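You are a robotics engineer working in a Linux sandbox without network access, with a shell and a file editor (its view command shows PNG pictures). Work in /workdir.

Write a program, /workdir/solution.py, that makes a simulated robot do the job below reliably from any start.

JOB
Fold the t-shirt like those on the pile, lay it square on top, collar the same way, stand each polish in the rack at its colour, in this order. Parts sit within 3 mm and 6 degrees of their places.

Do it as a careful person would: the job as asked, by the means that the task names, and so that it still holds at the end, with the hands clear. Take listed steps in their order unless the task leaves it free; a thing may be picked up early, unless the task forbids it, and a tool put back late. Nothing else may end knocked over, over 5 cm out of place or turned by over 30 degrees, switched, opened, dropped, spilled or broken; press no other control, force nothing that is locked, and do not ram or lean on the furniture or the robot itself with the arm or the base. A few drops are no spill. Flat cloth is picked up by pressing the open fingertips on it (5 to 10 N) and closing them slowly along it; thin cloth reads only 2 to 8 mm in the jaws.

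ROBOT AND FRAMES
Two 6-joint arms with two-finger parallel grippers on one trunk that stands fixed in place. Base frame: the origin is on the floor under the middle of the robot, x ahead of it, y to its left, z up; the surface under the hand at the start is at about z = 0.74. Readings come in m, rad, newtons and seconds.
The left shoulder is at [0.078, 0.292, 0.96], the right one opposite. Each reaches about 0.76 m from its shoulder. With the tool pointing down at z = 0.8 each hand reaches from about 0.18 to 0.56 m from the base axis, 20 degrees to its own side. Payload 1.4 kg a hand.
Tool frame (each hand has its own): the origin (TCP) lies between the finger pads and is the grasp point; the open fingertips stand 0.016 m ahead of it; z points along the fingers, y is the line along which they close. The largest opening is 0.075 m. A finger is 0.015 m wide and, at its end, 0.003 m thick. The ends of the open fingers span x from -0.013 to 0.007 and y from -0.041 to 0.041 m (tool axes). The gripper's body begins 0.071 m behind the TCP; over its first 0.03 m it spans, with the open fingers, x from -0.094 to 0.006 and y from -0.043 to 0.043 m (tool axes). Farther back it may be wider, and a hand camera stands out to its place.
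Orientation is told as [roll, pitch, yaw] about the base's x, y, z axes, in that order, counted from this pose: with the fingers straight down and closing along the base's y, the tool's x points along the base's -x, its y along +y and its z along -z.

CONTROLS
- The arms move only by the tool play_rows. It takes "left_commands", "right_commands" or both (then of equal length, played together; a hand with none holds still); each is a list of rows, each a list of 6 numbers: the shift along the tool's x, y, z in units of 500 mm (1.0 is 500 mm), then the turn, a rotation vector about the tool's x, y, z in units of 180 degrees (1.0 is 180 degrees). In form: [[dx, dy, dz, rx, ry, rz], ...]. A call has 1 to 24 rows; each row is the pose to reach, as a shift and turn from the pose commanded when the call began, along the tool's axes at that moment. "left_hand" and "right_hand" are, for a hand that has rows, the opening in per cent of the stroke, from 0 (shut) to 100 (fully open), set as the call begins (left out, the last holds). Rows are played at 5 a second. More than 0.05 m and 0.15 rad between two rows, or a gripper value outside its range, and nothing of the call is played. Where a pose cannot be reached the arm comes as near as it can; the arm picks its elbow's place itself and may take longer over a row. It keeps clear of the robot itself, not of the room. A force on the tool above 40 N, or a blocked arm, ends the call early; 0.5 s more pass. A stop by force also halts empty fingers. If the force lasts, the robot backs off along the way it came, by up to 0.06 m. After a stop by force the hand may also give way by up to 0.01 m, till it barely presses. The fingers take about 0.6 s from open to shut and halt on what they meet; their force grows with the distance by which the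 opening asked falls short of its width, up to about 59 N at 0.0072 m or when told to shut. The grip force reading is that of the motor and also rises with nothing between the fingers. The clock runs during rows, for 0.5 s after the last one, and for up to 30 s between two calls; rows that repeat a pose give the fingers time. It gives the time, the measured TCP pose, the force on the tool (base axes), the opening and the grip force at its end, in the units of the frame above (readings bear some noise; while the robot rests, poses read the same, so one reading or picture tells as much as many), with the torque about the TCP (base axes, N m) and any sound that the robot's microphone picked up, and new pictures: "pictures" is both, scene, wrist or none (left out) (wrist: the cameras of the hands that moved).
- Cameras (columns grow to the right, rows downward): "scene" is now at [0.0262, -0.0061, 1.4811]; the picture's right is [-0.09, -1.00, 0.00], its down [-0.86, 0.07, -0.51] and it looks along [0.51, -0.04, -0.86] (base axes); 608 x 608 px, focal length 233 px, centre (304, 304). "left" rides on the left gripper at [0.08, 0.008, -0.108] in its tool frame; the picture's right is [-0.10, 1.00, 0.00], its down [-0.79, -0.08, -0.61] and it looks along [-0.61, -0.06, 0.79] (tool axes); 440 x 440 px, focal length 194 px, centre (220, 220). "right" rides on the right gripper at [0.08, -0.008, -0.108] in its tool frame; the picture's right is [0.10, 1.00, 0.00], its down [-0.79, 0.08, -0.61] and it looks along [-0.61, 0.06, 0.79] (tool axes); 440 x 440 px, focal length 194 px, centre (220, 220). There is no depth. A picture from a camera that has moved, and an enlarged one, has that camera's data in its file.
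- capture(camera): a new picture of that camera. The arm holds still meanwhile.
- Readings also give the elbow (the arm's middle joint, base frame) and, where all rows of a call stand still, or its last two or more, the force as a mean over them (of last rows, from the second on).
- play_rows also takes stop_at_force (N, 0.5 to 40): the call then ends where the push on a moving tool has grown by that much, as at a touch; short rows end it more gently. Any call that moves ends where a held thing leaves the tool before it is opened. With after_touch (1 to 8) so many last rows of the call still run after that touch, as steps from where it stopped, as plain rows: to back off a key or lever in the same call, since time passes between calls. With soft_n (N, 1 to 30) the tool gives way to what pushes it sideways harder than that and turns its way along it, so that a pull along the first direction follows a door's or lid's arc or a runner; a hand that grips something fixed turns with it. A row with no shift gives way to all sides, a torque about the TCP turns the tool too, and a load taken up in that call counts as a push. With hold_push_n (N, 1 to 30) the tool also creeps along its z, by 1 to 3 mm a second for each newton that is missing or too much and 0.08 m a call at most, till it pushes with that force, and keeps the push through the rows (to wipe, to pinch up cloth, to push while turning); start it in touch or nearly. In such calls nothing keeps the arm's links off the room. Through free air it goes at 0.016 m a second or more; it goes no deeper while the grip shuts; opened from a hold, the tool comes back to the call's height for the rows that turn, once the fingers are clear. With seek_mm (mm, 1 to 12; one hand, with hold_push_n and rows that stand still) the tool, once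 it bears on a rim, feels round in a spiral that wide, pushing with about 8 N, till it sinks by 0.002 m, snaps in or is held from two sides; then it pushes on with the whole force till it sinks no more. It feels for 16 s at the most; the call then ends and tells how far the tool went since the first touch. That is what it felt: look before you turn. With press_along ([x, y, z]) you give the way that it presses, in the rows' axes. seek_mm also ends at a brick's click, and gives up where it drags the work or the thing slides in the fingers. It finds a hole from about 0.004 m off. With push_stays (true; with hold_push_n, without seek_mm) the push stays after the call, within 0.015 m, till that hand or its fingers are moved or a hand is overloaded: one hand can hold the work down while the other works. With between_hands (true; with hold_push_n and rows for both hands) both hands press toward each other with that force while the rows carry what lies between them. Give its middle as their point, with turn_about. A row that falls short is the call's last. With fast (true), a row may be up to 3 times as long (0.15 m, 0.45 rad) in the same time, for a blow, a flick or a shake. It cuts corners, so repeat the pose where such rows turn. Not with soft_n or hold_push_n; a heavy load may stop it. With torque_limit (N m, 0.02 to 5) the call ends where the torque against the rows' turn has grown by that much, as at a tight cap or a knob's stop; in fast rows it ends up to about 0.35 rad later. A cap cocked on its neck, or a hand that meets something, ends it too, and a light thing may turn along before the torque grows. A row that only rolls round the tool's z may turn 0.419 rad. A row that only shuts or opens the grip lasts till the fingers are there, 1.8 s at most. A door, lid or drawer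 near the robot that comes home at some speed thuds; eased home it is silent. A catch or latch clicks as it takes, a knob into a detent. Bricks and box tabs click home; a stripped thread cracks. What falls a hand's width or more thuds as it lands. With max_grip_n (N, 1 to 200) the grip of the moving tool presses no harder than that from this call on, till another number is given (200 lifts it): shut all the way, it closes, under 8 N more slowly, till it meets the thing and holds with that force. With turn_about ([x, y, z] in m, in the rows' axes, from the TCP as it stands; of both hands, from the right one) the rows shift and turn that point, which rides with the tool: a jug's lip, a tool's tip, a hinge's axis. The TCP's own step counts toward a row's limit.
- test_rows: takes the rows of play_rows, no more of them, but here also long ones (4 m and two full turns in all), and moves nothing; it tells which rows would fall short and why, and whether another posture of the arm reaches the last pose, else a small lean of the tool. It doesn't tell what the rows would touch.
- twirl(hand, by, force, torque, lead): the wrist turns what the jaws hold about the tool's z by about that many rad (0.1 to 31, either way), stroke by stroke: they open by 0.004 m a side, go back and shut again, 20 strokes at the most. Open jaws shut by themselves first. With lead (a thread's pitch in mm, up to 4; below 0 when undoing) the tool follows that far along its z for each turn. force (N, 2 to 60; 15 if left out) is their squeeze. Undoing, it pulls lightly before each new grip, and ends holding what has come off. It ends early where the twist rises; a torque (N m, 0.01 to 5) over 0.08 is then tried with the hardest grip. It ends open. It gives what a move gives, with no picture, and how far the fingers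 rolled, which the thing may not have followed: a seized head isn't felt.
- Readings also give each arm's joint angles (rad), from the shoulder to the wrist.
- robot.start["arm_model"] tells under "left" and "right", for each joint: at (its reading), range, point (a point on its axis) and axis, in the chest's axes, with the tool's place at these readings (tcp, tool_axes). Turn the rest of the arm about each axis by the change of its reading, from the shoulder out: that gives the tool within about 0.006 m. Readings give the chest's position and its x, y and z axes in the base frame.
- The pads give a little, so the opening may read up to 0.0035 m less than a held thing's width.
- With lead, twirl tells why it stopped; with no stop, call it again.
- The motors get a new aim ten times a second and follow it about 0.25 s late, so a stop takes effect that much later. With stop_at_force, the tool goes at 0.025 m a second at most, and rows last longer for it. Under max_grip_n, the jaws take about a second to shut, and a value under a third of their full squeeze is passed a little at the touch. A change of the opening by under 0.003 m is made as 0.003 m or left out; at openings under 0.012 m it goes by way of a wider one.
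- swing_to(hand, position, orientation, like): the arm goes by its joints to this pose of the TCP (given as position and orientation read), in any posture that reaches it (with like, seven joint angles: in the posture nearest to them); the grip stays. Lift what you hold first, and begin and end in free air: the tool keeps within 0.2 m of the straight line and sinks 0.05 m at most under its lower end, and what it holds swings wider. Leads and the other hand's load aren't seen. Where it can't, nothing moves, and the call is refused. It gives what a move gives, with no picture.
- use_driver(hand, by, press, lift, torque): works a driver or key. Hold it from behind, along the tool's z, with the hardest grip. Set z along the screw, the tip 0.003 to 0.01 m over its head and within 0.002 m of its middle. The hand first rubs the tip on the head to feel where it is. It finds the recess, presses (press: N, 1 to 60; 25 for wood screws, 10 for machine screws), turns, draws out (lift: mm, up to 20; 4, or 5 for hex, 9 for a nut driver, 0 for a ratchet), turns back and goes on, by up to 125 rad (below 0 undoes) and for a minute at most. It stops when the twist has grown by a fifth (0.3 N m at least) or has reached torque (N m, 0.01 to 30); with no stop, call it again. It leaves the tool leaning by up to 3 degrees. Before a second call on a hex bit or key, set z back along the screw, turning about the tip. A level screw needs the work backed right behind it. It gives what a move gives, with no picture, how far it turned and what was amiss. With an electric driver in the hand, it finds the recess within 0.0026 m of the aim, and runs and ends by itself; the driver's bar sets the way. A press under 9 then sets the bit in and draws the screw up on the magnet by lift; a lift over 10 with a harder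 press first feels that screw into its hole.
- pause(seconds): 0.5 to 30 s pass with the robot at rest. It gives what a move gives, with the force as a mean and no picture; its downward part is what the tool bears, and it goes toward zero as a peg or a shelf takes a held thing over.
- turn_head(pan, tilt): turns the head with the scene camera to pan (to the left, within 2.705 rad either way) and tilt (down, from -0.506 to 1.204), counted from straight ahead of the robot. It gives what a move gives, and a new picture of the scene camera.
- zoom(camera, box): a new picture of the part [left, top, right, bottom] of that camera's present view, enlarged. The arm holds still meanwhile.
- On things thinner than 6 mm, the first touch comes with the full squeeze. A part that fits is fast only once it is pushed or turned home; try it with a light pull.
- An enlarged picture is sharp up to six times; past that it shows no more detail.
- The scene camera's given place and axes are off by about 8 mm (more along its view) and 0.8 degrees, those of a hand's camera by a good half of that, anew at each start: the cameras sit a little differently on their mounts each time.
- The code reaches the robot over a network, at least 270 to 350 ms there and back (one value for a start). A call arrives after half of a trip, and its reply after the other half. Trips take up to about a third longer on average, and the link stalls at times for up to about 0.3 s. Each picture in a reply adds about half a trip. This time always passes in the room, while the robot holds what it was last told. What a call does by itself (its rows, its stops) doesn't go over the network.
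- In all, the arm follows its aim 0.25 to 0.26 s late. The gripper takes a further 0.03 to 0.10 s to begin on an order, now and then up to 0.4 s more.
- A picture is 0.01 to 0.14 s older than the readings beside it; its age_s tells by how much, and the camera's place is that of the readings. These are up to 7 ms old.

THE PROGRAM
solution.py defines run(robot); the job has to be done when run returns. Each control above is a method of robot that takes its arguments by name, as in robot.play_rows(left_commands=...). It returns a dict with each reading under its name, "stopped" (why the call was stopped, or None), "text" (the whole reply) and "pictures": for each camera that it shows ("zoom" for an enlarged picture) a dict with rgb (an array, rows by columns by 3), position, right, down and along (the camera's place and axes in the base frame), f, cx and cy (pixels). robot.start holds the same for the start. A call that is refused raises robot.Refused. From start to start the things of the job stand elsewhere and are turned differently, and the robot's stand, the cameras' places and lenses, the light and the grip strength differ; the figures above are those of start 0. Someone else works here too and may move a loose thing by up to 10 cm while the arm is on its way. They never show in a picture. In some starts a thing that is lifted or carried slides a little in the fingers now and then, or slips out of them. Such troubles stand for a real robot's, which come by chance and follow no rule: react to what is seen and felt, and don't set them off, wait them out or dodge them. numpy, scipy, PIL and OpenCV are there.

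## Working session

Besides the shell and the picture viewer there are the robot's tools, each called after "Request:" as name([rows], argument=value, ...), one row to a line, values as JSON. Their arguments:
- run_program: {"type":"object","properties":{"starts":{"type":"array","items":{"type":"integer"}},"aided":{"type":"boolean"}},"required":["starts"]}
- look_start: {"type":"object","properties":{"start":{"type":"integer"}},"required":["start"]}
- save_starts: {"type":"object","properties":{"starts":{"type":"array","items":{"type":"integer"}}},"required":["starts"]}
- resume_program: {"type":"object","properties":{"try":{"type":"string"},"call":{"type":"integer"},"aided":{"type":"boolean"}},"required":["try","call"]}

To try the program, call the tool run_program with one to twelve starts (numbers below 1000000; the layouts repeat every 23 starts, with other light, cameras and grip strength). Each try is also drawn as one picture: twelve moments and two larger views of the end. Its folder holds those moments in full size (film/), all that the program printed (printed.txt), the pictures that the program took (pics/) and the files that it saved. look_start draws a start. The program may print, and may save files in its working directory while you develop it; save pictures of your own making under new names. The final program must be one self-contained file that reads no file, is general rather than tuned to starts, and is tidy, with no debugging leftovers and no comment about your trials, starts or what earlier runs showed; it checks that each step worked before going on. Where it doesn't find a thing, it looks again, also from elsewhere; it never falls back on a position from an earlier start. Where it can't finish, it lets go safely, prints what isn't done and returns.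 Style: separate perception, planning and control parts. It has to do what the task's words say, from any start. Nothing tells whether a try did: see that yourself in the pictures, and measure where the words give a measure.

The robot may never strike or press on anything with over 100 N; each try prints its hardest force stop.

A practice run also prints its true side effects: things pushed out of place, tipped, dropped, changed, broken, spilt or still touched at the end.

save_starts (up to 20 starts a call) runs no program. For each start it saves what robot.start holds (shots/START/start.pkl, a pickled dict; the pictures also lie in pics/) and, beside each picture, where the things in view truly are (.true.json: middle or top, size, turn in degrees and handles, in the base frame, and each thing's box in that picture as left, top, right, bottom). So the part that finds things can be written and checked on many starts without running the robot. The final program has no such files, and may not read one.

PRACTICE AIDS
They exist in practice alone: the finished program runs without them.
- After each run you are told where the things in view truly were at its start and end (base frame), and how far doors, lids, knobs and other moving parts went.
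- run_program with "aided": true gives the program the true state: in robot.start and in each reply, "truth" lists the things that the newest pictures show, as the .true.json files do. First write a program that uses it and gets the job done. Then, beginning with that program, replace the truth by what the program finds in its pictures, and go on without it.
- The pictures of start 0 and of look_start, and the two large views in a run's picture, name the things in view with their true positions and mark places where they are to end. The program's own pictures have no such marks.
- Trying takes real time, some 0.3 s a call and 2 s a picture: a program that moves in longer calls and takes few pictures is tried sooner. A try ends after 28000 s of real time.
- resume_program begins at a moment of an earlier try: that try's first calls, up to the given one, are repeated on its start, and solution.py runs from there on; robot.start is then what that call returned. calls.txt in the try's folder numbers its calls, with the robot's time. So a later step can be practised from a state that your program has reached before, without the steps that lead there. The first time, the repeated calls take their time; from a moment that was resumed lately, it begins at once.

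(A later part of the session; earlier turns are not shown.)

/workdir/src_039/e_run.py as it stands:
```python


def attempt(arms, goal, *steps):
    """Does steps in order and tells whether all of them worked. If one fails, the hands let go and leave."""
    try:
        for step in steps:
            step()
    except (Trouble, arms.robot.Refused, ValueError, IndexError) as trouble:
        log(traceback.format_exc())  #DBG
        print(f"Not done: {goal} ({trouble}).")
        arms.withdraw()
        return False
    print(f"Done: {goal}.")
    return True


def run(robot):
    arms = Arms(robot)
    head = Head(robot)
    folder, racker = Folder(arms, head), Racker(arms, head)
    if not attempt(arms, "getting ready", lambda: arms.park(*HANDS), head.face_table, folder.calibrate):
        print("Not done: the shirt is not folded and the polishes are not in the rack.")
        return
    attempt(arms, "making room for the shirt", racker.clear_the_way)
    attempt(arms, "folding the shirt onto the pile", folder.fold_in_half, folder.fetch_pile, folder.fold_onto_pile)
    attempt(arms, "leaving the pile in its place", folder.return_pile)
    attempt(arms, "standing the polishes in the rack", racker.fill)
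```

```bash
cd /workdir && cat src/e_polish.py src/c_polish.py src/e_run.py; cat runs/043_start4016/log.txt; cat runs/043_start4016/printed.txt | tail -20
```

```text
class Racker:
    """Moves the polishes with the left hand. Each is known by the number of its hole."""
    SQUEEZE, SHIRT_REACH = 40, 0.18

    def __init__(self, arms, head):
        self.arms, self.head = arms, head
        self.rack = self.colours = self.reacher = None
        self.feet, self.seated, self.levels = {}, set(), []

    def views(self):
        """Pictures of the polishes' side of the table, the head's and then the hand's, while they are asked for."""
        self.arms.park("left")
        yield from self.head.looks(POLISH_AREA[0].origin, 0.36)
        for place, heading in POLISH_VIEWS:
            yield self.arms.look("left", self.arms.models["left"].nearest(place, attitude(heading)))

    def take_stock(self, picture, rack):
        if self.colours is None:
            self.colours = rack.colours
        self.rack, self.reacher = rack, Reacher(self.arms.models["left"], rack)
        self.feet = bottles_by_colour(picture, rack, self.colours)
        if len(self.feet) == len(HOLES):
            self.seated = {hole for hole in self.seated if rack.covers(self.feet[hole])}
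        self.feet.update({hole: rack.seats[hole] for hole in self.seated})
        log('SURVEY', self.rack.frame, self.rack.likeness, self.seated, {int(h): f.round(3) for h, f in self.feet.items()})  #DBG

    def survey(self):
        """Finds the rack and the bottles. It looks on till all are in the rack or one is seen that is not."""
        found = False
        for picture in self.views():
            rack = Rack(picture, self.rack and self.rack.frame)
            if rack.likeness > 0.45:
                self.take_stock(picture, rack)
                found = True
                if len(self.seated) == len(HOLES) or len(self.feet) > len(self.seated):
                    break
        if not found:
            raise Trouble("the rack is not in sight")

    def others(self, hole):
        return [foot for other, foot in self.feet.items() if other != hole]

    def holding(self):
        return 0.01 < self.arms.gap("left") < 0.018

    def see_bottle(self, guess, reaches):
        """A picture from the hand's camera, a bottle's pose within reach of a guess, and the share found of it."""
        picture = self.arms.look("left")
        bottle, _ = fit_bottle(picture, guess, reaches)
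        close_up = self.arms.close_up("left", bottle[0] + 0.022 * UP, 0.035)
        keep('see', self, picture, close=close_up, guess=guess, first=bottle, reaches=reaches, tool=self.arms.pose('left'), truth=self.arms.reply.get('truth'))  #DBG
        return picture, *refit_bottle(close_up, bottle)

    def take(self, hole, move):
        """Picks a bottle up by its cap. Gives how it sits in the hand, or None if it was not there."""
        foot = self.feet[hole]
        pose = Reacher.pose(foot, move.pick, move.lean)
        self.arms.travel({"left": raised(pose, Reacher.CARRY)}, {"left": raised(pose, 0.04)}, opening=Reacher.OPENING)
        _, bottle, share = self.see_bottle((foot, np.eye(3)), (0.022, 0.022, 0))
        log('PRE', hole, (1000 * (bottle[0] - foot)).round(1), round(share, 2))  #DBG
        if share > 0.42:
            pose = Reacher.pose(bottle[0] + Reacher.GRIP_HEIGHT * (bottle[1][:, 2] - UP), move.pick, move.lean)
            self.arms.follow({"left": [raised(pose, 0.02), raised(pose, -0.001)]}, 0.012)
            if not self.arms.stay(["left"], opening=0.0, max_grip_n=self.SQUEEZE):
                self.arms.stay(["left"], opening=0.0)
        load = Load(self.arms.pose("left"), bottle)
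        if not self.holding():
            self.arms.stay(["left"], opening=Reacher.OPENING)
        self.arms.follow({"left": [raised(pose, Reacher.CARRY)]}, 0.02)
        return load if self.holding() else None

    def bring(self, load, move, height):
        """Carries the bottle till it hangs at a height over its goal. Gives the tool's axes there."""
        pose = load.hand(move.goal, Reacher.pose(move.goal, move.put, move.lean)[1])
        self.arms.travel({"left": raised(pose, Reacher.CARRY)}, {"left": raised(pose, height)})
        return pose[1]

    def sight(self, load):
        """A picture from the hand's camera, and how the bottle sits in the hand now."""
        picture, bottle, share = self.see_bottle(load.bottle(self.arms.pose("left")), (0.012, 0.012, 0.012))
        log('HELD', round(share, 2), 'moved', (1000 * (bottle[0] - load.bottle(self.arms.pose('left'))[0])).round(1), 'tilt', np.degrees(bottle[1][:2, 2]).round(1))  #DBG
        return picture, Load(self.arms.pose("left"), bottle) if share > 0.4 else load

    def let_go(self):
        here = self.arms.pose("left")
        self.arms.follow({"left": [raised(here, -0.004)] * 2})
        self.arms.stay(["left"], 2, opening=Reacher.RELEASE)
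        self.arms.follow({"left": [raised(here, 0.03), raised(here, Reacher.CARRY)]}, 0.016)

    def set_down(self, load, move):
        """Stands the bottle on the table."""
        axes = self.bring(load, move, 0.02)
        _, load = self.sight(load)
        pose = load.hand(move.goal, load.upright(axes))
        self.arms.follow({"left": [pose] + [self.reacher.arm.pressing(pose, -1.5 * UP, move.goal)] * 2}, 0.006)
        log('SET', (1000 * (load.bottle(self.arms.pose('left'))[0] - move.goal)).round(1))  #DBG
        self.let_go()

    def sight_rack(self, picture, hole, load):
        """The rack's pose as the hand's camera sees it, or None. Its level is best known from when it was empty."""
        hand = self.arms.pose("left")
        guess = flat_pose(self.rack.frame, np.median(self.levels or [RACK_TOP]))
        rack, share = fit_rack(picture, guess, hiding(hand, [load.bottle(hand)[0]] + self.others(hole)),
                               0.0015 if self.levels else 0.0075)
        log('SIGHT', hole, 'rack', (1000 * (rack[0] - guess[0])).round(1), round(share, 2)); SHOTS[-1].update(rack_pose=rack, hole=hole)  #DBG
        if share > 0.7:
            self.levels.append(rack[0][2])
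        return rack if share > 0.5 else None

    def work_in(self, load, rim, axes, direction):
        """One try at the hole. Tells whether the bottle is in."""
        def depth_after(poses):
            self.arms.follow({"left": [(place + off / 2, turn) for place, turn in poses]})
            o = load.bottle(self.arms.pose('left'))[0] - rim; log('STAGE', len(poses), (1000 * np.r_[Frame((0, 0), direction).to_local(o), o[2]]).round(1))  #DBG
            return rim[2] - load.bottle(self.arms.pose("left"))[0][2]

        scoop = load.scoop(self.reacher.arm, rim, axes, direction)
        off = self.arms.settle("left", scoop.above)
        if depth_after(scoop.gentle) < 0.004 and depth_after(scoop.harder) < 0.002:
            return False
        return depth_after(scoop.righting) > 0.006 and self.holding()

    def insert(self, hole, load, move):
        """Works the bottle into its hole and lets go. If it does not go in, it is lifted clear and kept hold of."""
        axes = self.bring(load, move, 0.032)
        for swerve in (0, 0, 40, -40):
            if not self.holding():
                break
            picture, load = self.sight(load)
            rack, axes = self.sight_rack(picture, hole, load), load.upright(axes)
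            if rack is None:
                break
            rim = rim_of(rack, hole)
            if self.work_in(load, rim, axes, move.put + 180 + swerve):
                log('TRY IN')  #DBG
                self.let_go()
                self.seated.add(hole)
                return
            log('TRY RIM')  #DBG
            out = [raised(self.arms.pose("left"), 0.014), load.hand(rim + 0.022 * UP, axes)]
            self.arms.follow({"left": out}, 0.008)
        self.arms.follow({"left": [load.hand(move.goal + Reacher.CARRY * UP, axes)]}, 0.02)

    def put_back(self, hole, load, move):
        """Stands a bottle that did not go in on the table again."""
        self.survey()
        spot = self.reacher.free_spot(move.goal, self.others(hole))
        self.set_down(load, move._replace(goal=spot, put=self.reacher.arm.bearing(spot)))

    def move_aside(self, hole):
        """Takes a bottle to a free spot. Tells whether there was a way."""
        spot = self.reacher.free_spot(self.feet[hole], self.others(hole))
        move = self.reacher.move(self.feet[hole], spot, self.others(hole))
        log('ASIDE', hole, move)  #DBG
        load = move and self.take(hole, move)
        if load:
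            self.set_down(load, move)
        return bool(move)

    def clear_the_way(self):
        """Stands aside the bottles that the shirt would sweep over."""
        for _ in range(2 * len(HOLES)):
            self.survey()
            near = [hole for hole, foot in self.feet.items()
                    if foot[1] < self.SHIRT_REACH and not self.rack.covers(foot)]
            if not any(self.move_aside(hole) for hole in sorted(near, key=lambda hole: self.feet[hole][0])):
                return

    def fill(self):
        """Fills the rack from its far side on."""
        tries = collections.Counter()
        while True:
            self.survey()
            waiting = [hole for hole in self.feet if hole not in self.seated and tries[hole] < 3]
            if not waiting:
                break
            waiting.sort(key=lambda hole: -length(self.rack.seats[hole] - self.reacher.arm.waist))
            moves = ((hole, self.reacher.move(self.feet[hole], self.rack.seats[hole], self.others(hole)))
                     for hole in waiting)
            hole, move = next((pair for pair in moves if pair[1]), (min(waiting, key=tries.__getitem__), None))
            log('MOVE', hole, move)  #DBG
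            tries[hole] += 1
            if move is None:
                self.move_aside(hole)
            elif load := self.take(hole, move):
                self.insert(hole, load, move)
                if self.holding():
                    self.put_back(hole, load, move)
        if len(self.seated) < len(HOLES):
            raise Trouble(f"only {len(self.seated)} of {len(HOLES)} polishes stand in the rack")



class Reacher:
    """Plans how the left hand holds a bottle by its cap: leaning enough to reach, and clear of other things."""
    OPENING, RELEASE, GRIP_HEIGHT, PAD, CARRY = 0.04, 0.025, 0.045, np.array([-0.001, 0.0, -0.01]), 0.075
    LEANS, TURNS, SPAN = np.arange(14, 59, 2.0), np.arange(-100, 101, 10.0), 0.503
    SIDING = Frame((0.4, 0.35), 0), 0.09, 0.1
    CAMERA = np.array([(x, 0.0, -0.11) for x in (0.0, 0.02, 0.04)]
                      + [LENS + (0.79 * up + 0.61 * back, 0.008 + y, 0.61 * up - 0.79 * back)
                         for up in (-0.022, 0, 0.022) for y in (-0.022, 0, 0.022) for back in (-0.002, 0.026)])

    def __init__(self, arm, rack):
        self.arm, self.rack = arm, rack

    @classmethod
    def pose(cls, base, heading, lean):
        """The hand's pose on a bottle that stands at base."""
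        axes = attitude(heading, np.asarray(lean)[..., None] * unit(heading))
        return base + cls.GRIP_HEIGHT * UP - axes @ cls.PAD, axes

    def clearance(self, place, axes, opening, bottles):
        """How far the hand keeps from the table, the rack and the bottles that stand at these places."""
        fingers = [(x, side * min(opening / 2 + 0.003 + 0.34 * back, 0.043), -back)
                   for back in np.arange(0, 0.12, 0.015)
                   for x in (0.007, -0.001 - 0.3 * back, -0.009 - 0.65 * back) for side in (-1, 1)]
        points = place[..., None, :] + np.r_[fingers, self.CAMERA] @ np.swapaxes(axes, -1, -2)
        outside = (abs(self.rack.frame.to_local(points)) - RACK_SIZE / 2).max(-1)
        room = 0.008 + np.minimum(points[..., 2] - TABLE, np.maximum(outside, points[..., 2] - RACK_TOP))
        for bottle in bottles:
            radius = np.where(points[..., 2] > TABLE + 0.04, CAP_RADIUS, BOTTLE_RADIUS)
            room = np.minimum(room, np.maximum(length(points[..., :2] - bottle[:2]) - radius,
                                               points[..., 2] - TABLE - BOTTLE_HEIGHT))
        return room.min(-1)

    def headings(self, base, opening, others):
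        """For each lean the best heading of the hand at a bottle's place, and what it costs."""
        leans, turns = np.meshgrid(self.LEANS, self.TURNS, indexing="ij")
        headings = self.arm.bearing(base) + turns
        place, axes = self.pose(base, headings, leans)
        room = self.clearance(place, axes, opening, others)
        if self.rack.covers(base):
            scooping = self.pose(base + 0.007 * UP, headings, leans + Load.TILT)
            room = np.minimum(room, self.clearance(*scooping, opening, others))
        costs = 0.002 * abs(turns) + 60 * np.maximum(0, 0.018 - room)
        usable = room > 0.007
        for height, span in ((0, self.SPAN), (0.035, self.SPAN), (self.CARRY, self.SPAN + 0.006)):
            usable &= self.arm.reaches(place + height * UP, axes, span)
        costs[~usable] = np.inf
        return headings[np.arange(len(leans)), costs.argmin(1)], costs.min(1)

    def move(self, source, goal, others):
        """The cheapest way to take a bottle from source to goal, or None."""
        picks, pick_costs = self.headings(source, self.OPENING, others)
        puts, put_costs = self.headings(goal, self.RELEASE, others)
        costs = pick_costs + put_costs + 0.012 * self.LEANS
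        best = costs.argmin()
        return Move(costs[best], self.LEANS[best], picks[best], puts[best], goal) if costs[best] < np.inf else None

    def free_spot(self, source, others):
        """A place on the table that is clear of the shirt, the rack and the other bottles."""
        spots = grid(*self.SIDING, 0.01).reshape(-1, 2)
        room = np.min([length(spots - foot[:2]) for foot in others] + [0.4 * length(spots - self.rack.frame.origin)], 0)
        return at_height(spots[np.argmax(np.minimum(room, 0.1) - 0.02 * length(spots - source[:2]))], TABLE)


Move = collections.namedtuple("Move", "cost lean pick put goal")


class Load:
    """How a bottle sits in the hand: its foot and axes, in the tool's axes."""
    TILT, SHORT = 7, 0.004

    def __init__(self, hand, bottle):
        self.foot, self.axes = (bottle[0] - hand[0]) @ hand[1], hand[1].T @ bottle[1]

    def bottle(self, hand):
        return hand[0] + hand[1] @ self.foot, hand[1] @ self.axes

    def hand(self, foot, axes):
        """The pose with these axes in which the bottle's foot is at a place."""
        return foot - axes @ self.foot, axes

    def upright(self, axes):
        """The tool's axes, turned if the bottle is clearly aslant in them."""
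        tilt = np.cross(axes @ self.axes[:, 2], UP)
        return turned(axes, tilt * (1 - 0.02 / length(tilt))) if length(tilt) > 0.035 else axes

    def scoop(self, arm, rim, axes, direction):
        """Poses that work the bottle into a hole. From above it, the tilted foot dips in with its low edge
        and is drawn against the hole's wall, which centres it: gently, then harder. Last it is righted."""
        def step(short, tilt, swerve, pull, push):
< truncated lines 285-716 >
... 0] gap 13.6 35 
   truth [0.504, -0.562, 0.771] -13.0
   truth [0.505, -0.564, 0.75] -13.0
HELD 0.92 moved [0.2 1.6 0.6] tilt [-1.5 -0.1]
SIGHT 4 rack [ 0.2 -5.1  0.1] 0.89
 483.0 work_in:1817 l5 p [0.696 0.211 0.8  ] err [-1  2 -4] rot [0 1 0] F [ 4  1 -1] gap 13.6 36 
 484.5 work_in:1817 l3 p [0.696 0.21  0.8  ] err [-2  2 -4] rot [0 1 0] F [-1 -1 -1] gap 13.6 36 
 487.3 depth_after:1812 l10 p [0.692 0.209 0.79 ] err [9 0 7] rot [-1 -2  0] F [-6  3  1] gap 13.6 37 
STAGE 10 [ 1.5  0.3 -6.8]
 489.2 depth_after:1812 l5 p [0.693 0.211 0.788] err [ 8  1 11] rot [ 0 -3  0] F [-6  1 -1] gap 13.6 36 
STAGE 5 [ 5.3 -2.  -9.2]
TRY IN
 490.4 let_go:1785 l2 p [0.694 0.211 0.787] err [2 0 3] rot [ 0 -1  0] F [ 2 -1  1] gap 13.6 36 
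 491.9 let_go:1786 l2 p [0.694 0.211 0.787] err [1 0 3] rot [0 0 0] F [ 1 -2  0] gap 24.6 0 
 493.9 let_go:1787 l6 p [0.694 0.212 0.863] err [1 1 1] rot [0 0 0] F [-7  1 -2] gap 24.6 0 
 499.0 go:1342 l21 p [0.251 0.581 0.929] err [ 1  1 -1] rot [0 0 0] F [4 4 2] gap 24.6 0 
   truth [0.504, -0.562, 0.771] -13.0
   truth [0.505, -0.564, 0.75] -13.0
SURVEY F(0.6872,0.2471,52.3) 0.8910366 {np.int64(3), np.int64(4)} {0: array([0.504, 0.304, 0.74 ]), 1: array([0.566, 0.282, 0.74 ]), 2: array([0.412, 0.36 , 0.74 ]), 3: array([0.718, 0.255, 0.75 ]), 4: array([0.688, 0.215, 0.75 ])}
MOVE 0 Move(cost=np.float64(0.47600000000000003), lean=np.float64(38.0), pick=np.float64(-0.10656393689894542), put=np.float64(-9.866631672376343), goal=array([0.6925, 0.3063, 0.75  ]))
 505.0 go:1342 l18 p [0.51  0.305 0.819] err [0 1 3] rot [0 0 0] F [1 0 1] gap 39.6 0 
 506.0 see_bottle:1747 l1 p [0.51  0.305 0.819] err [0 1 3] rot [0 0 0] F [0 0 1] gap 39.6 0 
   truth [0.504, -0.562, 0.771] -13.0
   truth [0.505, -0.564, 0.75] -13.0
PRE 0 [ 3.3 -4.   1.3] 0.83
 508.4 take:1762 l4 p [0.512 0.301 0.779] err [1 0 3] rot [0 0 0] F [1 0 2] gap 39.6 0 
 510.3 take:1763 l1 p [0.511 0.301 0.778] err [0 1 2] rot [0 0 0] F [-6  0  1] gap 13.8 36 
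 511.9 take:1768 l4 p [0.508 0.302 0.848] err [-4  1 -5] rot [0 1 0] F [-2 -1 -4] gap 13.8 35 
 515.1 go:1342 l12 p [0.696 0.306 0.821] err [-1  0  2] rot [0 0 0] F [-11   0   0] gap 13.8 36 
 516.2 see_bottle:1747 l1 p [0.696 0.307 0.821] err [-1  0  2] rot [0 0 0] F [ 1 -1  1] gap 13.8 35 
   truth [0.504, -0.562, 0.771] -13.0
   truth [0.505, -0.564, 0.75] -13.0
HELD 0.83 moved [ 1.3  1.  -0.7] tilt [-1.8  0.2]
SIGHT 0 rack [ 0.6 -2.6  1.1] 0.89
 518.9 work_in:1817 l5 p [0.693 0.304 0.801] err [-2  1 -5] rot [0 1 0] F [3 0 0] gap 13.8 35 
 520.3 work_in:1817 l3 p [0.695 0.304 0.804] err [-3  1 -2] rot [0 0 0] F [-1  0  1] gap 13.8 35 
 523.1 depth_after:1812 l10 p [0.691 0.303 0.793] err [ 9 -1  8] rot [-1 -2  0] F [14  1 -2] gap 13.8 35 
STAGE 10 [ 1.4  1.6 -5.9]
 525.0 depth_after:1812 l5 p [0.692 0.303 0.79 ] err [7 0 9] rot [ 0 -2  0] F [1 0 1] gap 13.8 35 
STAGE 5 [ 5.4  1.7 -9.5]
TRY IN
 526.2 let_go:1785 l2 p [0.693 0.303 0.79 ] err [1 0 5] rot [0 0 0] F [ 4 -1  1] gap 13.8 35 
 527.7 let_go:1786 l2 p [0.691 0.303 0.786] err [0 1 1] rot [0 0 0] F [2 1 1] gap 24.8 0 
 529.9 let_go:1787 l6 p [0.692 0.303 0.866] err [0 0 1] rot [0 0 0] F [-16   0  -2] gap 24.8 0 
 534.6 go:1342 l19 p [0.252 0.581 0.93 ] err [2 1 0] rot [0 0 0] F [1 2 1] gap 24.8 0 
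   truth [0.504, -0.562, 0.771] -13.0
   truth [0.505, -0.564, 0.75] -13.0
SURVEY F(0.6841,0.2478,54.4) 0.85174817 {np.int64(0), np.int64(3), np.int64(4)} {0: array([0.687, 0.307, 0.75 ]), 1: array([0.566, 0.282, 0.74 ]), 2: array([0.412, 0.362, 0.74 ]), 3: array([0.715, 0.256, 0.75 ]), 4: array([0.686, 0.216, 0.75 ])}
MOVE 1 Move(cost=np.float64(0.36), lean=np.float64(30.0), pick=np.float64(-2.6251167827531074), put=np.float64(-3.7235412139836774), goal=array([0.6581, 0.2664, 0.75  ]))
 541.1 go:1342 l20 p [0.571 0.284 0.821] err [1 3 5] rot [0 0 0] F [1 1 1] gap 39.8 0 
 542.1 see_bottle:1747 l1 p [0.571 0.284 0.821] err [1 3 5] rot [0 0 0] F [0 1 0] gap 39.8 0 
   truth [0.504, -0.562, 0.771] -13.0
   truth [0.505, -0.564, 0.75] -13.0
PRE 1 [ 3.  -4.   1.2] 0.86
 544.5 take:1762 l4 p [0.574 0.28  0.78 ] err [1 2 4] rot [0 0 0] F [7 0 0] gap 39.8 0 
 546.4 take:1763 l1 p [0.572 0.28  0.778] err [0 2 2] rot [0 0 0] F [-9  1  2] gap 13.8 36 
 548.0 take:1768 l4 p [0.57  0.281 0.846] err [-3  3 -6] rot [0 1 0] F [-2  0 -4] gap 13.7 36 
 551.1 go:1342 l10 p [0.66  0.273 0.816] err [-2  4 -3] rot [0 1 0] F [17 -2  0] gap 13.7 35 
 552.1 see_bottle:1747 l1 p [0.659 0.272 0.814] err [-3  3 -5] rot [0 1 1] F [ 4  0 -1] gap 13.7 36 
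   truth [0.504, -0.562, 0.771] -13.0
   truth [0.505, -0.564, 0.75] -13.0
HELD 0.86 moved [ 0.2  1.9 -0.6] tilt [-0.7  0.6]
SIGHT 1 rack [ 0.4 -5.2  1.5] 0.78
 554.8 work_in:1817 l5 p [0.659 0.264 0.801] err [-3  3 -6] rot [0 1 0] F [3 0 0] gap 13.7 36 
 556.3 work_in:1817 l3 p [0.662 0.26  0.807] err [-2  1  0] rot [0 0 0] F [-4  0 -1] gap 13.7 36 
 559.1 depth_after:1812 l10 p [0.657 0.262 0.794] err [10  1  6] rot [-1 -2  0] F [ 1  1 -2] gap 13.7 36 
STAGE 10 [ 0.7 -0.2 -5.9]
 561.0 depth_after:1812 l5 p [0.66  0.262 0.792] err [8 1 8] rot [ 0 -2  0] F [5 0 0] gap 13.7 35 
STAGE 5 [ 2.8 -0.3 -7.4]
TRY IN
 562.2 let_go:1785 l2 p [0.66  0.263 0.789] err [0 1 1] rot [0 0 0] F [-3  1  0] gap 13.7 35 
 563.8 let_go:1786 l2 p [0.66  0.263 0.789] err [0 1 2] rot [0 0 0] F [-4  0  0] gap 24.7 0 
 565.9 let_go:1787 l6 p [0.66  0.263 0.871] err [1 1 5] rot [ 0 -1  0] F [-10   0  -2] gap 24.7 0 
 570.5 go:1342 l19 p [0.251 0.582 0.93 ] err [1 2 0] rot [0 0 0] F [5 5 2] gap 24.7 0 
   truth [0.504, -0.562, 0.771] -13.0
   truth [0.505, -0.564, 0.75] -13.0
SURVEY F(0.6823,0.2481,55.0) 0.78138375 {np.int64(0), np.int64(1), np.int64(3), np.int64(4)} {0: array([0.685, 0.307, 0.75 ]), 1: array([0.656, 0.266, 0.75 ]), 2: array([0.412, 0.362, 0.74 ]), 3: array([0.713, 0.257, 0.75 ]), 4: array([0.685, 0.216, 0.75 ])}
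MOVE 2 Move(cost=np.float64(0.312), lean=np.float64(26.0), pick=np.float64(9.452526518234286), put=np.float64(-8.07598331424351), goal=array([0.6274, 0.2255, 0.75  ]))
 575.8 go:1342 l14 p [0.416 0.365 0.819] err [1 3 3] rot [0 0 0] F [1 0 2] gap 39.7 0 
 576.8 see_bottle:1747 l1 p [0.416 0.365 0.818] err [1 2 3] rot [0 0 0] F [0 0 1] gap 39.7 0 
   truth [0.504, -0.562, 0.771] -13.0
   truth [0.505, -0.564, 0.75] -13.0
PRE 2 [ 6.4 -3.9  1.1] 0.91
 579.1 take:1762 l4 p [0.422 0.36  0.779] err [0 1 3] rot [0 0 0] F [0 1 2] gap 39.7 0 
 581.2 take:1763 l1 p [0.42  0.36  0.777] err [-1  2  1] rot [0 0 0] F [3 1 0] gap 13.9 34 
 582.8 take:1768 l4 p [0.418 0.36  0.849] err [-3  1 -3] rot [0 1 0] F [-1  1 -3] gap 13.9 35 
 586.5 go:1342 l14 p [0.631 0.229 0.822] err [0 2 4] rot [0 0 0] F [1 1 1] gap 13.8 34 
 587.5 see_bottle:1747 l1 p [0.63  0.229 0.822] err [0 2 4] rot [0 0 0] F [1 0 0] gap 13.8 35 
   truth [0.504, -0.562, 0.771] -13.0
   truth [0.505, -0.564, 0.75] -13.0
HELD 0.95 moved [0.4 1.2 0.2] tilt [-1.2  1. ]
SIGHT 2 rack [-2.7 -4.4  2.3] 0.75
 590.2 work_in:1817 l5 p [0.624 0.224 0.803] err [-2  2 -4] rot [0 0 0] F [4 1 0] gap 13.8 34 
 591.7 work_in:1817 l3 p [0.626 0.222 0.806] err [-2  1 -1] rot [0 0 0] F [-2  0  0] gap 13.8 34 
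 594.5 depth_after:1812 l10 p [0.621 0.224 0.798] err [10  0  9] rot [-1 -2  0] F [4 0 1] gap 13.8 34 
STAGE 10 [ 1.3 -0.6 -1.5]
 596.7 depth_after:1812 l7 p [0.615 0.223 0.798] err [12 -2 13] rot [-1 -3  0] F [0 0 1] gap 13.8 34 
STAGE 7 [ 7.8  1.5 -1.8]
TRY RIM
 598.8 insert:1840 l6 p [0.626 0.222 0.824] err [-1  0  2] rot [0 0 0] F [-8  2 -1] gap 13.8 34 
 599.8 see_bottle:1747 l1 p [0.626 0.223 0.824] err [0 0 2] rot [0 0 0] F [-5  1  0] gap 13.8 34 
   truth [0.504, -0.562, 0.771] -13.0
   truth [0.505, -0.564, 0.75] -13.0
HELD 0.95 moved [ 0.   0.4 -0. ] tilt [-1.4  1. ]
SIGHT 2 rack [-2.8 -3.9  1.7] 0.72
 602.5 work_in:1817 l5 p [0.625 0.224 0.803] err [-1  1 -4] rot [0 1 0] F [ 3  0 -1] gap 13.8 34 
 604.1 work_in:1817 l3 p [0.626 0.223 0.805] err [-2  2 -2] rot [0 0 0] F [-4  1  0] gap 13.8 34 
 607.0 depth_after:1812 l10 p [0.62  0.225 0.798] err [9 1 9] rot [-1 -2  0] F [ 2 -1  3] gap 13.8 34 
STAGE 10 [ 3.1 -1.1 -1.7]
 609.4 depth_after:1812 l7 p [0.616 0.225 0.798] err [13  0 14] rot [-1 -3  0] F [11 -2  1] gap 13.8 34 
STAGE 7 [ 7.5 -1.  -1.5]
TRY RIM
 611.4 insert:1840 l6 p [0.626 0.223 0.824] err [0 1 2] rot [0 0 0] F [-9  2 -1] gap 13.8 34 
 612.5 see_bottle:1747 l1 p [0.626 0.224 0.824] err [0 1 3] rot [0 0 0] F [-4  1 -2] gap 13.8 34 
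   truth [0.504, -0.562, 0.771] -13.0
   truth [0.505, -0.564, 0.75] -13.0
HELD 0.96 moved [ 0.2 -0.1 -0.3] tilt [-1.2  0.7]
SIGHT 2 rack [-2.8 -4.6  1.4] 0.68
 615.1 work_in:1817 l5 p [0.624 0.223 0.802] err [-2  1 -5] rot [0 0 0] F [ 3 -1 -1] gap 13.8 34 
 616.5 work_in:1817 l3 p [0.625 0.223 0.802] err [-3  2 -4] rot [0 0 0] F [-2  1  0] gap 13.8 34 
 619.4 depth_after:1812 l10 p [0.618 0.22  0.798] err [5 4 7] rot [ 0 -2  0] F [-5  1  0] gap 13.8 34 
STAGE 10 [ 4.  -2.9 -1.9]
 621.6 depth_after:1812 l7 p [0.615 0.216 0.798] err [ 9  4 10] rot [ 0 -2  0] F [-6  3  1] gap 13.8 34 
STAGE 7 [ 9.5 -1.  -2.4]
 623.5 depth_after:1812 l5 p [0.619 0.221 0.797] err [ 3 -2 11] rot [ 0 -1  0] F [-3  1  2] gap 13.8 33 
STAGE 5 [ 6.9 -3.3 -3. ]
TRY RIM
 625.5 insert:1840 l6 p [0.624 0.222 0.817] err [-2  0 -5] rot [0 1 0] F [-7  1 -1] gap 13.8 33 
 626.6 see_bottle:1747 l1 p [0.624 0.222 0.818] err [-2  0 -4] rot [0 1 0] F [-1  0 -1] gap 13.8 34 
   truth [0.504, -0.562, 0.771] -13.0
   truth [0.505, -0.564, 0.75] -13.0
HELD 0.97 moved [-0.4  0.1  0.4] tilt [-0.2 -0.1]
SIGHT 2 rack [-2.5 -2.   1.7] 0.66
 629.3 work_in:1817 l5 p [0.624 0.225 0.801] err [-2  1 -6] rot [1 1 0] F [ 3 -1 -1] gap 13.8 34 
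 630.7 work_in:1817 l3 p [0.626 0.225 0.804] err [-3  1 -3] rot [0 1 0] F [-2  0 -1] gap 13.8 34 
 633.6 depth_after:1812 l10 p [0.625 0.229 0.798] err [ 9 -4  8] rot [-1 -2  0] F [ 8 -1  1] gap 13.8 34 
STAGE 10 [ 0.5 -1.  -1.4]
 635.9 depth_after:1812 l7 p [0.622 0.235 0.799] err [11 -3 11] rot [-1 -3  0] F [8 0 2] gap 13.8 34 
STAGE 7 [ 8.  -3.  -1.4]
TRY RIM
 638.0 insert:1840 l6 p [0.627 0.227 0.823] err [0 3 1] rot [0 0 0] F [-15   2  -1] gap 13.8 33 
 639.2 insert:1841 l2 p [0.629 0.227 0.863] err [-1  2  2] rot [0 0 0] F [-13   2  -1] gap 13.8 34 
 643.9 go:1342 l19 p [0.251 0.581 0.929] err [ 1  1 -1] rot [0 0 0] F [2 2 0] gap 13.8 34 
   truth [0.504, -0.562, 0.771] -13.0
   truth [0.505, -0.564, 0.75] -13.0
SURVEY F(0.6815,0.2482,54.6) 0.75691307 {np.int64(0), np.int64(1), np.int64(3), np.int64(4)} {0: array([0.684, 0.307, 0.75 ]), 1: array([0.655, 0.267, 0.75 ]), 3: array([0.712, 0.257, 0.75 ]), 4: array([0.683, 0.216, 0.75 ])}
   truth [0.504, -0.562, 0.771] -13.0
   truth [0.505, -0.564, 0.75] -13.0
SURVEY F(0.6431,0.1931,113.7) 0.48781905 {np.int64(0), np.int64(1), np.int64(3), np.int64(4)} {0: array([0.594, 0.226, 0.75 ]), 2: array([0.609, 0.176, 0.75 ]), 3: array([0.652, 0.224, 0.75 ]), 1: array([0.614, 0.18 , 0.75 ]), 4: array([0.672, 0.178, 0.75 ])}
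 653.1 go:1342 l16 p [0.442 0.343 0.799] err [0 1 3] rot [0 0 0] F [0 0 2] gap 13.8 33 
 654.1 see_bottle:1747 l1 p [0.442 0.343 0.799] err [0 1 3] rot [0 0 0] F [0 0 1] gap 13.8 33 
   truth [0.504, -0.562, 0.771] -13.0
   truth [0.505, -0.564, 0.75] -13.0
HELD 0.9 moved [ 0.5  1.9 -0.4] tilt [-1.2 -0. ]
 657.2 set_down:1794 l7 p [0.44  0.342 0.777] err [4 2 5] rot [ 0 -1  0] F [-2  0  3] gap 13.8 34 
SET [-2.1  1.3  0.4]
 658.4 let_go:1785 l2 p [0.441 0.343 0.776] err [1 1 4] rot [0 0 0] F [0 0 2] gap 13.8 34 
 659.7 let_go:1786 l2 p [0.44  0.342 0.775] err [0 1 3] rot [0 0 0] F [0 0 1] gap 24.8 0 
 661.7 let_go:1787 l6 p [0.438 0.341 0.849] err [-2  0 -3] rot [0 1 0] F [ 1  1 -4] gap 24.8 0 
 664.8 go:1342 l11 p [0.25  0.58  0.932] err [0 0 2] rot [0 0 0] F [ 0 -2 -1] gap 24.8 0 
   truth [0.504, -0.562, 0.771] -13.0
   truth [0.505, -0.564, 0.75] -13.0
SURVEY F(0.6440,0.1946,113.5) 0.668313 {np.int64(0), np.int64(1), np.int64(3), np.int64(4)} {0: array([0.595, 0.228, 0.75 ]), 2: array([0.414, 0.266, 0.74 ]), 1: array([0.615, 0.182, 0.75 ]), 3: array([0.653, 0.226, 0.75 ]), 4: array([0.673, 0.18 , 0.75 ])}
MOVE 2 Move(cost=np.float64(0.424), lean=np.float64(32.0), pick=np.float64(-6.409122786747785), put=np.float64(-36.60761534941582), goal=array([0.6346, 0.136 , 0.75  ]))
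 670.8 go:1342 l17 p [0.419 0.267 0.819] err [1 1 3] rot [0 0 0] F [2 1 1] gap 39.8 0 
 671.8 see_bottle:1747 l1 p [0.419 0.267 0.818] err [0 2 2] rot [0 0 0] F [0 0 1] gap 39.8 0 
   truth [0.504, -0.562, 0.771] -13.0
   truth [0.505, -0.564, 0.75] -13.0
PRE 2 [21.2 20.2  0.3] 0.0
 673.6 take:1767 l1 p [0.418 0.267 0.818] err [0 2 2] rot [0 0 0] F [1 0 0] gap 39.8 0 
 674.9 take:1768 l2 p [0.417 0.267 0.848] err [-1  2 -3] rot [0 0 0] F [ 0 -1 -2] gap 39.8 0 
 678.3 go:1342 l13 p [0.25  0.578 0.93 ] err [ 0 -2  0] rot [0 0 0] F [-1 -2 -2] gap 39.8 0 
   truth [0.504, -0.562, 0.771] -13.0
   truth [0.505, -0.564, 0.75] -13.0
SURVEY F(0.6438,0.1940,114.0) 0.6694473 {np.int64(0), np.int64(1), np.int64(3), np.int64(4)} {0: array([0.594, 0.227, 0.75 ]), 2: array([0.414, 0.266, 0.74 ]), 1: array([0.615, 0.181, 0.75 ]), 3: array([0.652, 0.225, 0.75 ]), 4: array([0.672, 0.179, 0.75 ])}
MOVE 2 Move(cost=np.float64(0.424), lean=np.float64(32.0), pick=np.float64(-6.409122786747785), put=np.float64(-36.65918484448144), goal=array([0.6349, 0.1353, 0.75  ]))
 684.3 go:1342 l17 p [0.419 0.267 0.819] err [0 1 3] rot [0 0 0] F [1 1 0] gap 39.8 0 
 685.3 see_bottle:1747 l1 p [0.419 0.267 0.819] err [0 1 3] rot [0 0 0] F [0 0 2] gap 39.8 0 
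   truth [0.504, -0.562, 0.771] -13.0
   truth [0.505, -0.564, 0.75] -13.0
PRE 2 [19.5 19.9  1.7] 0.0
 687.1 take:1767 l1 p [0.419 0.267 0.819] err [0 1 3] rot [0 0 0] F [-1  1  2] gap 39.8 0 
 688.4 take:1768 l2 p [0.417 0.266 0.849] err [-2  1 -2] rot [0 0 0] F [ 0 -1 -2] gap 39.8 0 
 691.8 go:1342 l13 p [0.249 0.58  0.931] err [-1  0  1] rot [0 0 0] F [-3 -8 -3] gap 39.8 0 
   truth [0.504, -0.562, 0.771] -13.0
   truth [0.505, -0.564, 0.75] -13.0
SURVEY F(0.6437,0.1940,113.8) 0.6663038 {np.int64(0), np.int64(1), np.int64(3), np.int64(4)} {0: array([0.594, 0.227, 0.75 ]), 2: array([0.414, 0.266, 0.74 ]), 1: array([0.614, 0.181, 0.75 ]), 3: array([0.652, 0.225, 0.75 ]), 4: array([0.672, 0.179, 0.75 ])}
Traceback (most recent call last):
  File "solution.py", line 1896, in attempt
    step()
    ~~~~^^
  File "solution.py", line 1889, in fill
    raise Trouble(f"only {len(self.seated)} of {len(HOLES)} polishes stand in the rack")
<run_path>.Trouble: only 4 of 5 polishes stand in the rack

 695.3 go:1342 l4 p [0.25  0.58  0.931] err [0 0 0] rot [0 0 0] F [ 0 -2  0] gap 39.8 0 
 696.9 go:1342 l4 p [0.25  0.58  0.931] err [0 1 1] rot [0 0 0] F [ 0 -1  0] gap 39.8 0 
 698.6 go:1342 r4 p [ 0.16  -0.64   0.931] err [0 0 0] rot [0 0 0] F [0 0 0] gap 75.0 0 
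 700.2 go:1342 r4 p [ 0.16  -0.64   0.931] err [0 0 1] rot [0 0 0] F [ 1  1 -1] gap 75.0 0 
Done: getting ready.
Done: making room for the shirt.
Done: folding the shirt onto the pile.
Done: leaving the pile in its place.
Not done: standing the polishes in the rack (only 4 of 5 polishes stand in the rack).
```

```bash
cd /workdir && cat src/b_polish.py; sed -n 85,107p src/c_polish.py; cat src/e_run.py
```

```text
RACK_TOP, RACK_SIZE = TABLE + 0.02, np.array([0.15, 0.11])
HOLES = np.array([(0.05, 0.032), (0.0, 0.032), (-0.05, 0.032), (0.025, -0.0202), (-0.025, -0.0202)])
DOTS, HOLE_RADIUS, HOLE_DEPTH, DOT_RADIUS = HOLES - (0.0, 0.0225), 0.0126, 0.01, 0.006
BOTTLE_HEIGHT, BOTTLE_RADIUS, CAP_RADIUS, LABEL = 0.052, 0.012, 0.0075, (0.0118, 0.0212)
BOTTLE_SPREAD = np.array([0.003, 0.003, 0.003, 0.025, 0.025, 0.0])
POLISH_AREA = Frame((0.48, 0.25), 0), 0.34, 0.33


def hue(colours):
    return normalised(np.nan_to_num(colours, nan=1.0) + np.float32(0.05))


def peaks(scores, apart, least):
    """The cells of a map that are the highest within so many cells, the highest first."""
    cells = np.argwhere((scores == ndimage.maximum_filter(scores, 2 * apart + 1)) & (scores > least))
    return [tuple(cell) for cell in sorted(cells, key=lambda cell: -scores[tuple(cell)])]


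def spot_kernel(spots, radius, angle, step):
    """A filter that takes the mean over round spots on the rack, turned by angle."""
    reach = int(0.09 / step)
    kernel = np.zeros((2 * reach + 1,) * 2, np.float32)
    for row, column in np.rint(Frame((0, 0), angle).to_base(spots) / step).astype(int) + reach:
        cv2.circle(kernel, (int(column), int(row)), round(radius / step), 1, -1)
    return kernel / kernel.sum()


def search_rack(picture, area, last):
    """The frame in which holes and dots stand out from the wood in the rack's pattern, and how well they do.
    As bottles hide the pattern, the frame in which the rack was last seen is favoured."""
    step = 0.002
    places = grid(*area, step)
    colours = np.nan_to_num(picture.colours(at_height(places, RACK_TOP)), nan=1.0)
    wood = cv2.medianBlur(np.clip(128 * colours, 0, 255).astype(np.uint8), 25) / np.float32(128)
    painted = np.minimum(length(hue(colours) - hue(wood)) / 0.12, 1)
    unlike = np.maximum(painted, np.clip(3 - 3 * length(colours) / (length(wood) + 0.01), 0, 1))
    bare = np.r_[HOLES + (0.025, 0), HOLES - (0.025, 0), DOTS + (0.013, 0), DOTS - (0.013, 0)]
    found = []
    for angle in range(0, 360, 4):
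        dots, holes, between = (spot_kernel(spots, radius, angle, step)
                                for spots, radius in ((DOTS, 0.003), (HOLES, 0.009), (bare, 0.002)))
        scores = cv2.filter2D(painted, -1, 0.5 * dots) + cv2.filter2D(unlike, -1, 0.5 * holes - between)
        if last and abs(wrap(angle - last.angle)) < 10:
            scores += 0.2 * (length(places - last.origin) < 0.012)
        cell = np.unravel_index(scores.argmax(), scores.shape)
        found.append((Frame(places[cell], angle + area[0].angle), scores[cell]))
    return max(found, key=lambda pair: pair[1])


def rings(middles, radius, angles):
    """Points on level circles, with the tangent at each."""
    points = np.reshape(middles, (-1, 1, 3)) + at_height(radius * unit(angles), 0.0)
    return points.reshape(-1, 3), np.tile(at_height(unit(angles + 90), 0.0), (len(points), 1))


def joined(parts):
    return tuple(np.concatenate(column) for column in zip(*parts))


def rack_outline(sides=False):
    """Points and tangents on the rims of the holes and dots, and if asked on the edges of the rack's top."""
    points, normals = outline_points(RACK_SIZE / 2 * [(1, 1), (-1, 1), (-1, -1), (1, -1)], 0.007, 0.01)
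    return joined([rings(at_height(HOLES, 0.0), HOLE_RADIUS, np.arange(0, 360, 12)),
                   rings(at_height(DOTS, 0.0007), DOT_RADIUS, np.arange(0, 360, 15))]
                  + [(at_height(points, 0.0), np.cross(UP, at_height(normals, 0.0)))] * sides)


def bottle_outline(viewpoint):
    """The edges of a bottle's foot, label and cap, and its sides, as seen from a point in its own axes."""
    facing, label = bearing(viewpoint), BOTTLE_RADIUS + 0.0003
    edges = (0.0004, BOTTLE_RADIUS - 0.0007, 21), (LABEL[0], label, 11), (LABEL[1], label, 11), (0.03, CAP_RADIUS, 11)
    parts = [rings(height * UP, radius, facing + np.linspace(-65, 65, count)) for height, radius, count in edges]
    parts.append(rings(BOTTLE_HEIGHT * UP, CAP_RADIUS - 0.001, facing + np.linspace(135, 225, 7)))
    for radius, heights in ((BOTTLE_RADIUS, (0.003, 0.009)), (label, (0.013, 0.02)), (CAP_RADIUS, (0.032, 0.0355))):
        graze = np.degrees(np.arccos(radius / length(viewpoint[:2])))
        sides, _ = rings(np.outer(np.linspace(*heights, 7), UP), radius, facing + np.array([-graze, graze]))
        parts.append((sides, np.tile(UP, (len(sides), 1))))
    return joined(parts)


def edge_planes(picture, points, tangents, reach):
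    """Looks for the edge within reach of each point of an outline.

    Gives which points have one, and the normals of the planes through the camera that touch those edges."""
    rays = points - picture.position
    across = normalised(np.cross(tangents, rays))
    pixel = length(rays).mean() / picture.focal
    blur, offsets = max(pixel, reach / 6), np.linspace(-1.5 * reach, 1.5 * reach, 61)
    lines = rays[:, None] + offsets[:, None] * across[:, None]
    colours = np.mean([picture.colours(picture.position + lines + along * tangents[:, None])
                       for along in np.linspace(-0.0006, 0.0006, 5)], 0)
    sigma = blur / (offsets[1] - offsets[0])
    slopes = ndimage.gaussian_filter1d(hue(colours) * 2 + np.sqrt(colours), sigma, axis=1, order=1, mode="nearest")
    steps = np.nan_to_num(2.5 * sigma * length(slopes))
    summit = (steps >= ndimage.maximum_filter1d(steps, 5, axis=1)) & (abs(offsets) <= reach) & (steps > 0.025)
    best = (summit * np.sqrt(steps) * np.exp(-0.5 * (offsets / reach) ** 2)).argmax(1)
    rows = np.nonzero(summit.any(1))[0]
    return rows, normalised(np.cross(tangents[rows], lines[rows, best[rows]]))


def fit_outline(picture, pose, outline, spread, reaches):
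    """Moves a thing till its outline lies on edges in the picture; spread tells how far it is likely to be off.

    Gives its pose and the share of the outline that was found."""
    def moved(shares):
        return pose[0] + shares[:3] * spread[:3], turned(pose[1], shares[3:] * spread[3:])

    (points, tangents), shares = outline, np.zeros(6)
    for reach in reaches:
        place, axes = moved(shares)
        rows, planes = edge_planes(picture, place + points @ axes.T, tangents @ axes.T, reach)

        def misses(shares):
            place, axes = moved(shares)
            return ((place + points[rows] @ axes.T - picture.position) * planes).sum(1) / (0.2 * reach)

        def residuals(shares):
            off = misses(shares)
            return np.r_[off / np.sqrt(1 + off ** 2 / 2), shares]

        shares = optimize.least_squares(residuals, shares, max_nfev=12).x
    return moved(shares), np.sum(abs(misses(shares)) < 2) / len(points)


def flat_pose(frame, z):
    return at_height(frame.origin, z), turned(np.eye(3), np.radians(frame.angle) * UP)


def rim_of(rack, hole):
    """The middle of a hole's rim, given the rack's pose."""
    return rack[0] + rack[1] @ np.r_[HOLES[hole], 0.0]


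class Rack:
    """The rack's frame, and how much of its outline was seen there."""

    def __init__(self, picture, last=None):
        frame, self.likeness = search_rack(picture, POLISH_AREA, last)
        (place, axes), _ = fit_outline(picture, flat_pose(frame, RACK_TOP), rack_outline(),
                                       np.array([0.01, 0.01, 0, 0, 0, 0.1]), (0.005, 0.003, 0.002))
        self.frame = Frame(place, bearing(axes[:, 0]))
        self.seats = at_height(self.frame.to_base(HOLES), RACK_TOP - HOLE_DEPTH)
        self.colours = picture.colours(at_height(self.frame.to_base(DOTS), RACK_TOP)[None])[0]

    def covers(self, place, margin=0.0):
        return (abs(self.frame.to_local(place)) < RACK_SIZE / 2 + margin).all(-1)


def find_bottles(picture):
    """The bottles, told by their white caps and the bare table beside them: place, colour and score of each."""
    places = grid(*POLISH_AREA, 0.002)
    away = unit(bearing(places - picture.position[:2]))

    def seen(beyond, aside, height):
        return picture.colours(at_height(places + beyond * away + aside * away[..., ::-1] * (-1, 1), TABLE + height))

    def white(*where):
        colours = np.nan_to_num(seen(*where))
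        return np.clip(6 * (colours[..., 2] - colours[..., 0]), 0, 1) * (colours[..., 0] > 0.7)

    def unlike_table(*where):
        return np.minimum(length(np.nan_to_num(seen(*where), nan=1.0) - 1) / 0.4, 1)

    cap = np.mean([white(0, aside, height) for aside in (-0.0045, 0.0045) for height in (0.036, 0.045, 0.053)], 0)
    round_cap = np.mean([white(0, -0.0115, 0.048), white(0, 0.0115, 0.048), white(0.008, 0, 0.056)], 0)
    body = np.mean([unlike_table(0, aside, height) for aside in (-0.009, 0.009) for height in (0.004, 0.024)], 0)
    beside = np.nan_to_num([seen(*(0.026 * unit(angle)), 0) for angle in range(60, 301, 30)])
    bare = np.mean((greenness(beside) < 0.1) & (beside[..., 2] < beside[..., 0] + 0.08) & (beside[..., 0] > 0.35), 0)
    scores = ndimage.gaussian_filter(cap - 0.7 * round_cap + 0.5 * (body - 1) - 2 * np.maximum(0, 0.3 - bare), 1)
    shoulder = np.median([seen(-0.011, aside, 0.0255) for aside in (-0.004, 0, 0.004)], 0)
    return [(at_height(places[cell], TABLE), shoulder[cell], scores[cell]) for cell in peaks(scores, 10, 0.55)]


def in_sight(picture, points, balls):
    """Which points are in the picture and not hidden by balls, given as rows of middle and radius."""
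    pixels = picture.pixels(points)
    rays, middles = normalised(points - picture.position), balls[:, :3] - picture.position
    nearer = rays @ middles.T < length(points - picture.position)[:, None]
    hidden = nearer & (length(np.cross(rays[:, None], middles)) < balls[:, 3])
    return ((pixels > 8) & (pixels < picture.rgb.shape[0] - 8)).all(1) & ~hidden.any(1)


def shifted_onto_edges(picture, pose, outline, shifts):
    """A thing's pose after the one of some shifts that brings most of its outline onto edges in the picture."""
    points, tangents = pose[0] + outline[0] @ pose[1].T, outline[1] @ pose[1].T
    shades = hue(picture.rgb) * 2 + np.sqrt(picture.rgb)
    along = normalised(picture.pixels(points + 0.001 * tangents) - picture.pixels(points))
    pixels = picture.pixels(points + shifts[:, None]).astype(np.float32)
    right, down = (cv2.remap(ndimage.gaussian_filter(shades, (1.2, 1.2, 0), order), pixels, None, cv2.INTER_LINEAR)
                   for order in ((0, 1, 0), (1, 0, 0)))
    strengths = np.minimum(length(right * along[:, 1:] - down * along[:, :1]), 0.03)
    return pose[0] + shifts[strengths.sum(1).argmax()], pose[1]


def shifts_within(reaches, step):
    counts = [round(reach / step) for reach in reaches]
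    return step * np.stack(np.meshgrid(*(np.arange(-count, count + 1) for count in counts)), -1).reshape(-1, 3)


def fit_bottle(picture, pose, reaches):
    """A bottle's pose within reach of a guess in x, y and z, and the share of its outline that was found."""
    outline = bottle_outline((picture.position - pose[0]) @ pose[1])
    ray = normalised(pose[0] + 0.02 * UP - picture.position)
    shifts = shifts_within(reaches, 0.001)
    if reaches[2]:
        shifts = shifts[abs(shifts @ ray) < 0.0006]
    return fit_outline(picture, shifted_onto_edges(picture, pose, outline, shifts), outline, BOTTLE_SPREAD,
                       (0.002, 0.0012, 0.0006))


def refit_bottle(close_up, pose):
    outline = bottle_outline((close_up.position - pose[0]) @ pose[1])
    return fit_outline(close_up, pose, outline, BOTTLE_SPREAD, (0.003, 0.0015, 0.0006))


def fit_rack(picture, pose, balls, rise):
    """The rack's pose near a guess whose height may be off by rise, and the share that was found of what
    balls leave in sight of it."""
    def outline(pose):
        points, tangents = rack_outline(sides=True)
        seen = in_sight(picture, pose[0] + points @ pose[1].T, balls)
        return points[seen], tangents[seen]

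    if len(outline(pose)[0]) < 30:
        return pose, 0.0
    pose = shifted_onto_edges(picture, pose, outline(pose), shifts_within((0.016, 0.016, rise), 0.0015))
    spread = np.array([0.003, 0.003, rise / 2, 0.02, 0.02, 0.02])
    return fit_outline(picture, pose, outline(pose), spread, (0.003, 0.002, 0.0012))


def hiding(hand, feet):
    """Balls that cover the fingers and the bottles with these feet."""
    return np.array([np.r_[backed(hand, back)[0], 0.016 + 0.4 * back] for back in (0.01, 0.03, 0.06)]
                    + [np.r_[foot + height * UP, radius] for foot in feet
                       for height, radius in ((0.011, 0.0155), (0.022, 0.0145), (0.035, 0.011), (0.047, 0.012))])


def bottles_by_colour(picture, rack, colours):
    """Where the foot of each bottle that is seen stands, by the number of its hole."""
    found = find_bottles(picture)[:len(colours) + 2]
    if not found:
        return {}
    unlike = length(hue(colours)[:, None] - hue(np.array([bottle[1] for bottle in found])))
    feet = {}
    for hole, index in zip(*optimize.linear_sum_assignment(unlike - 0.5 * np.array([bottle[2] for bottle in found]))):
        if unlike[hole, index] < 0.2:
            cap = picture.pixels(found[index][0] + 0.044 * UP)
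            seated, on_top = (at_height(picture.on_level(cap, z + 0.044), z) for z in (RACK_TOP - HOLE_DEPTH, RACK_TOP))
            feet[hole] = (seated if length(rack.seats - seated).min() < 0.007
                          else on_top if rack.covers(on_top) else found[index][0])
    return feet
        """The tool's axes, turned if the bottle is clearly aslant in them."""
        tilt = np.cross(axes @ self.axes[:, 2], UP)
        return turned(axes, tilt * (1 - 0.02 / length(tilt))) if length(tilt) > 0.035 else axes

    def scoop(self, arm, rim, axes, direction):
        """Poses that work the bottle into a hole. From above it, the tilted foot dips in with its low edge
        and is drawn against the hole's wall, which centres it: gently, then harder. Last it is righted."""
        def step(short, tilt, swerve, pull, push):
            way = at_height(unit(direction + swerve), 0.0)
            foot = rim - short * self.SHORT * way
            pose = self.hand(foot, turned(axes, np.radians(tilt * self.TILT) * np.cross(UP, way)))
            return arm.pressing(pose, pull * way - push * UP, foot)

        def draw(first, last):
            return [step(max(0, 1 - pull), 1, 35 * np.sin(2 * np.pi * t), pull, 0.9)
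                    for t, pull in zip(np.linspace(1 / 7, 1, 7), np.linspace(first, last, 7))]

        dip = [step(1, 1, 0, 0, push) for push in (0, 0.5, 0.9)]
        righting = [step(0, 1 - t, 0, 0.8 * (1 - t), 1 + 1.5 * t) for t in (0.25, 0.5, 0.75, 1, 1)]
        return Scoop(raised(dip[0], 0.007), dip + draw(0.2, 0.9), draw(1.1, 1.8), righting)


Scoop = collections.namedtuple("Scoop", "above gentle harder righting")


def attempt(arms, goal, *steps):
    """Does steps in order and tells whether all of them worked. If one fails, the hands let go and leave."""
    try:
        for step in steps:
            step()
    except (Trouble, arms.robot.Refused, ValueError, IndexError) as trouble:
        log(traceback.format_exc())  #DBG
        print(f"Not done: {goal} ({trouble}).")
        arms.withdraw()
        return False
    print(f"Done: {goal}.")
    return True


def run(robot):
    arms = Arms(robot)
    head = Head(robot)
    folder, racker = Folder(arms, head), Racker(arms, head)
    if not attempt(arms, "getting ready", lambda: arms.park(*HANDS), head.face_table, folder.calibrate):
        print("Not done: the shirt is not folded and the polishes are not in the rack.")
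        return
    attempt(arms, "making room for the shirt", racker.clear_the_way)
    attempt(arms, "folding the shirt onto the pile", folder.fold_in_half, folder.fetch_pile, folder.fold_onto_pile)
    attempt(arms, "leaving the pile in its place", folder.return_pile)
    attempt(arms, "standing the polishes in the rack", racker.fill)
```

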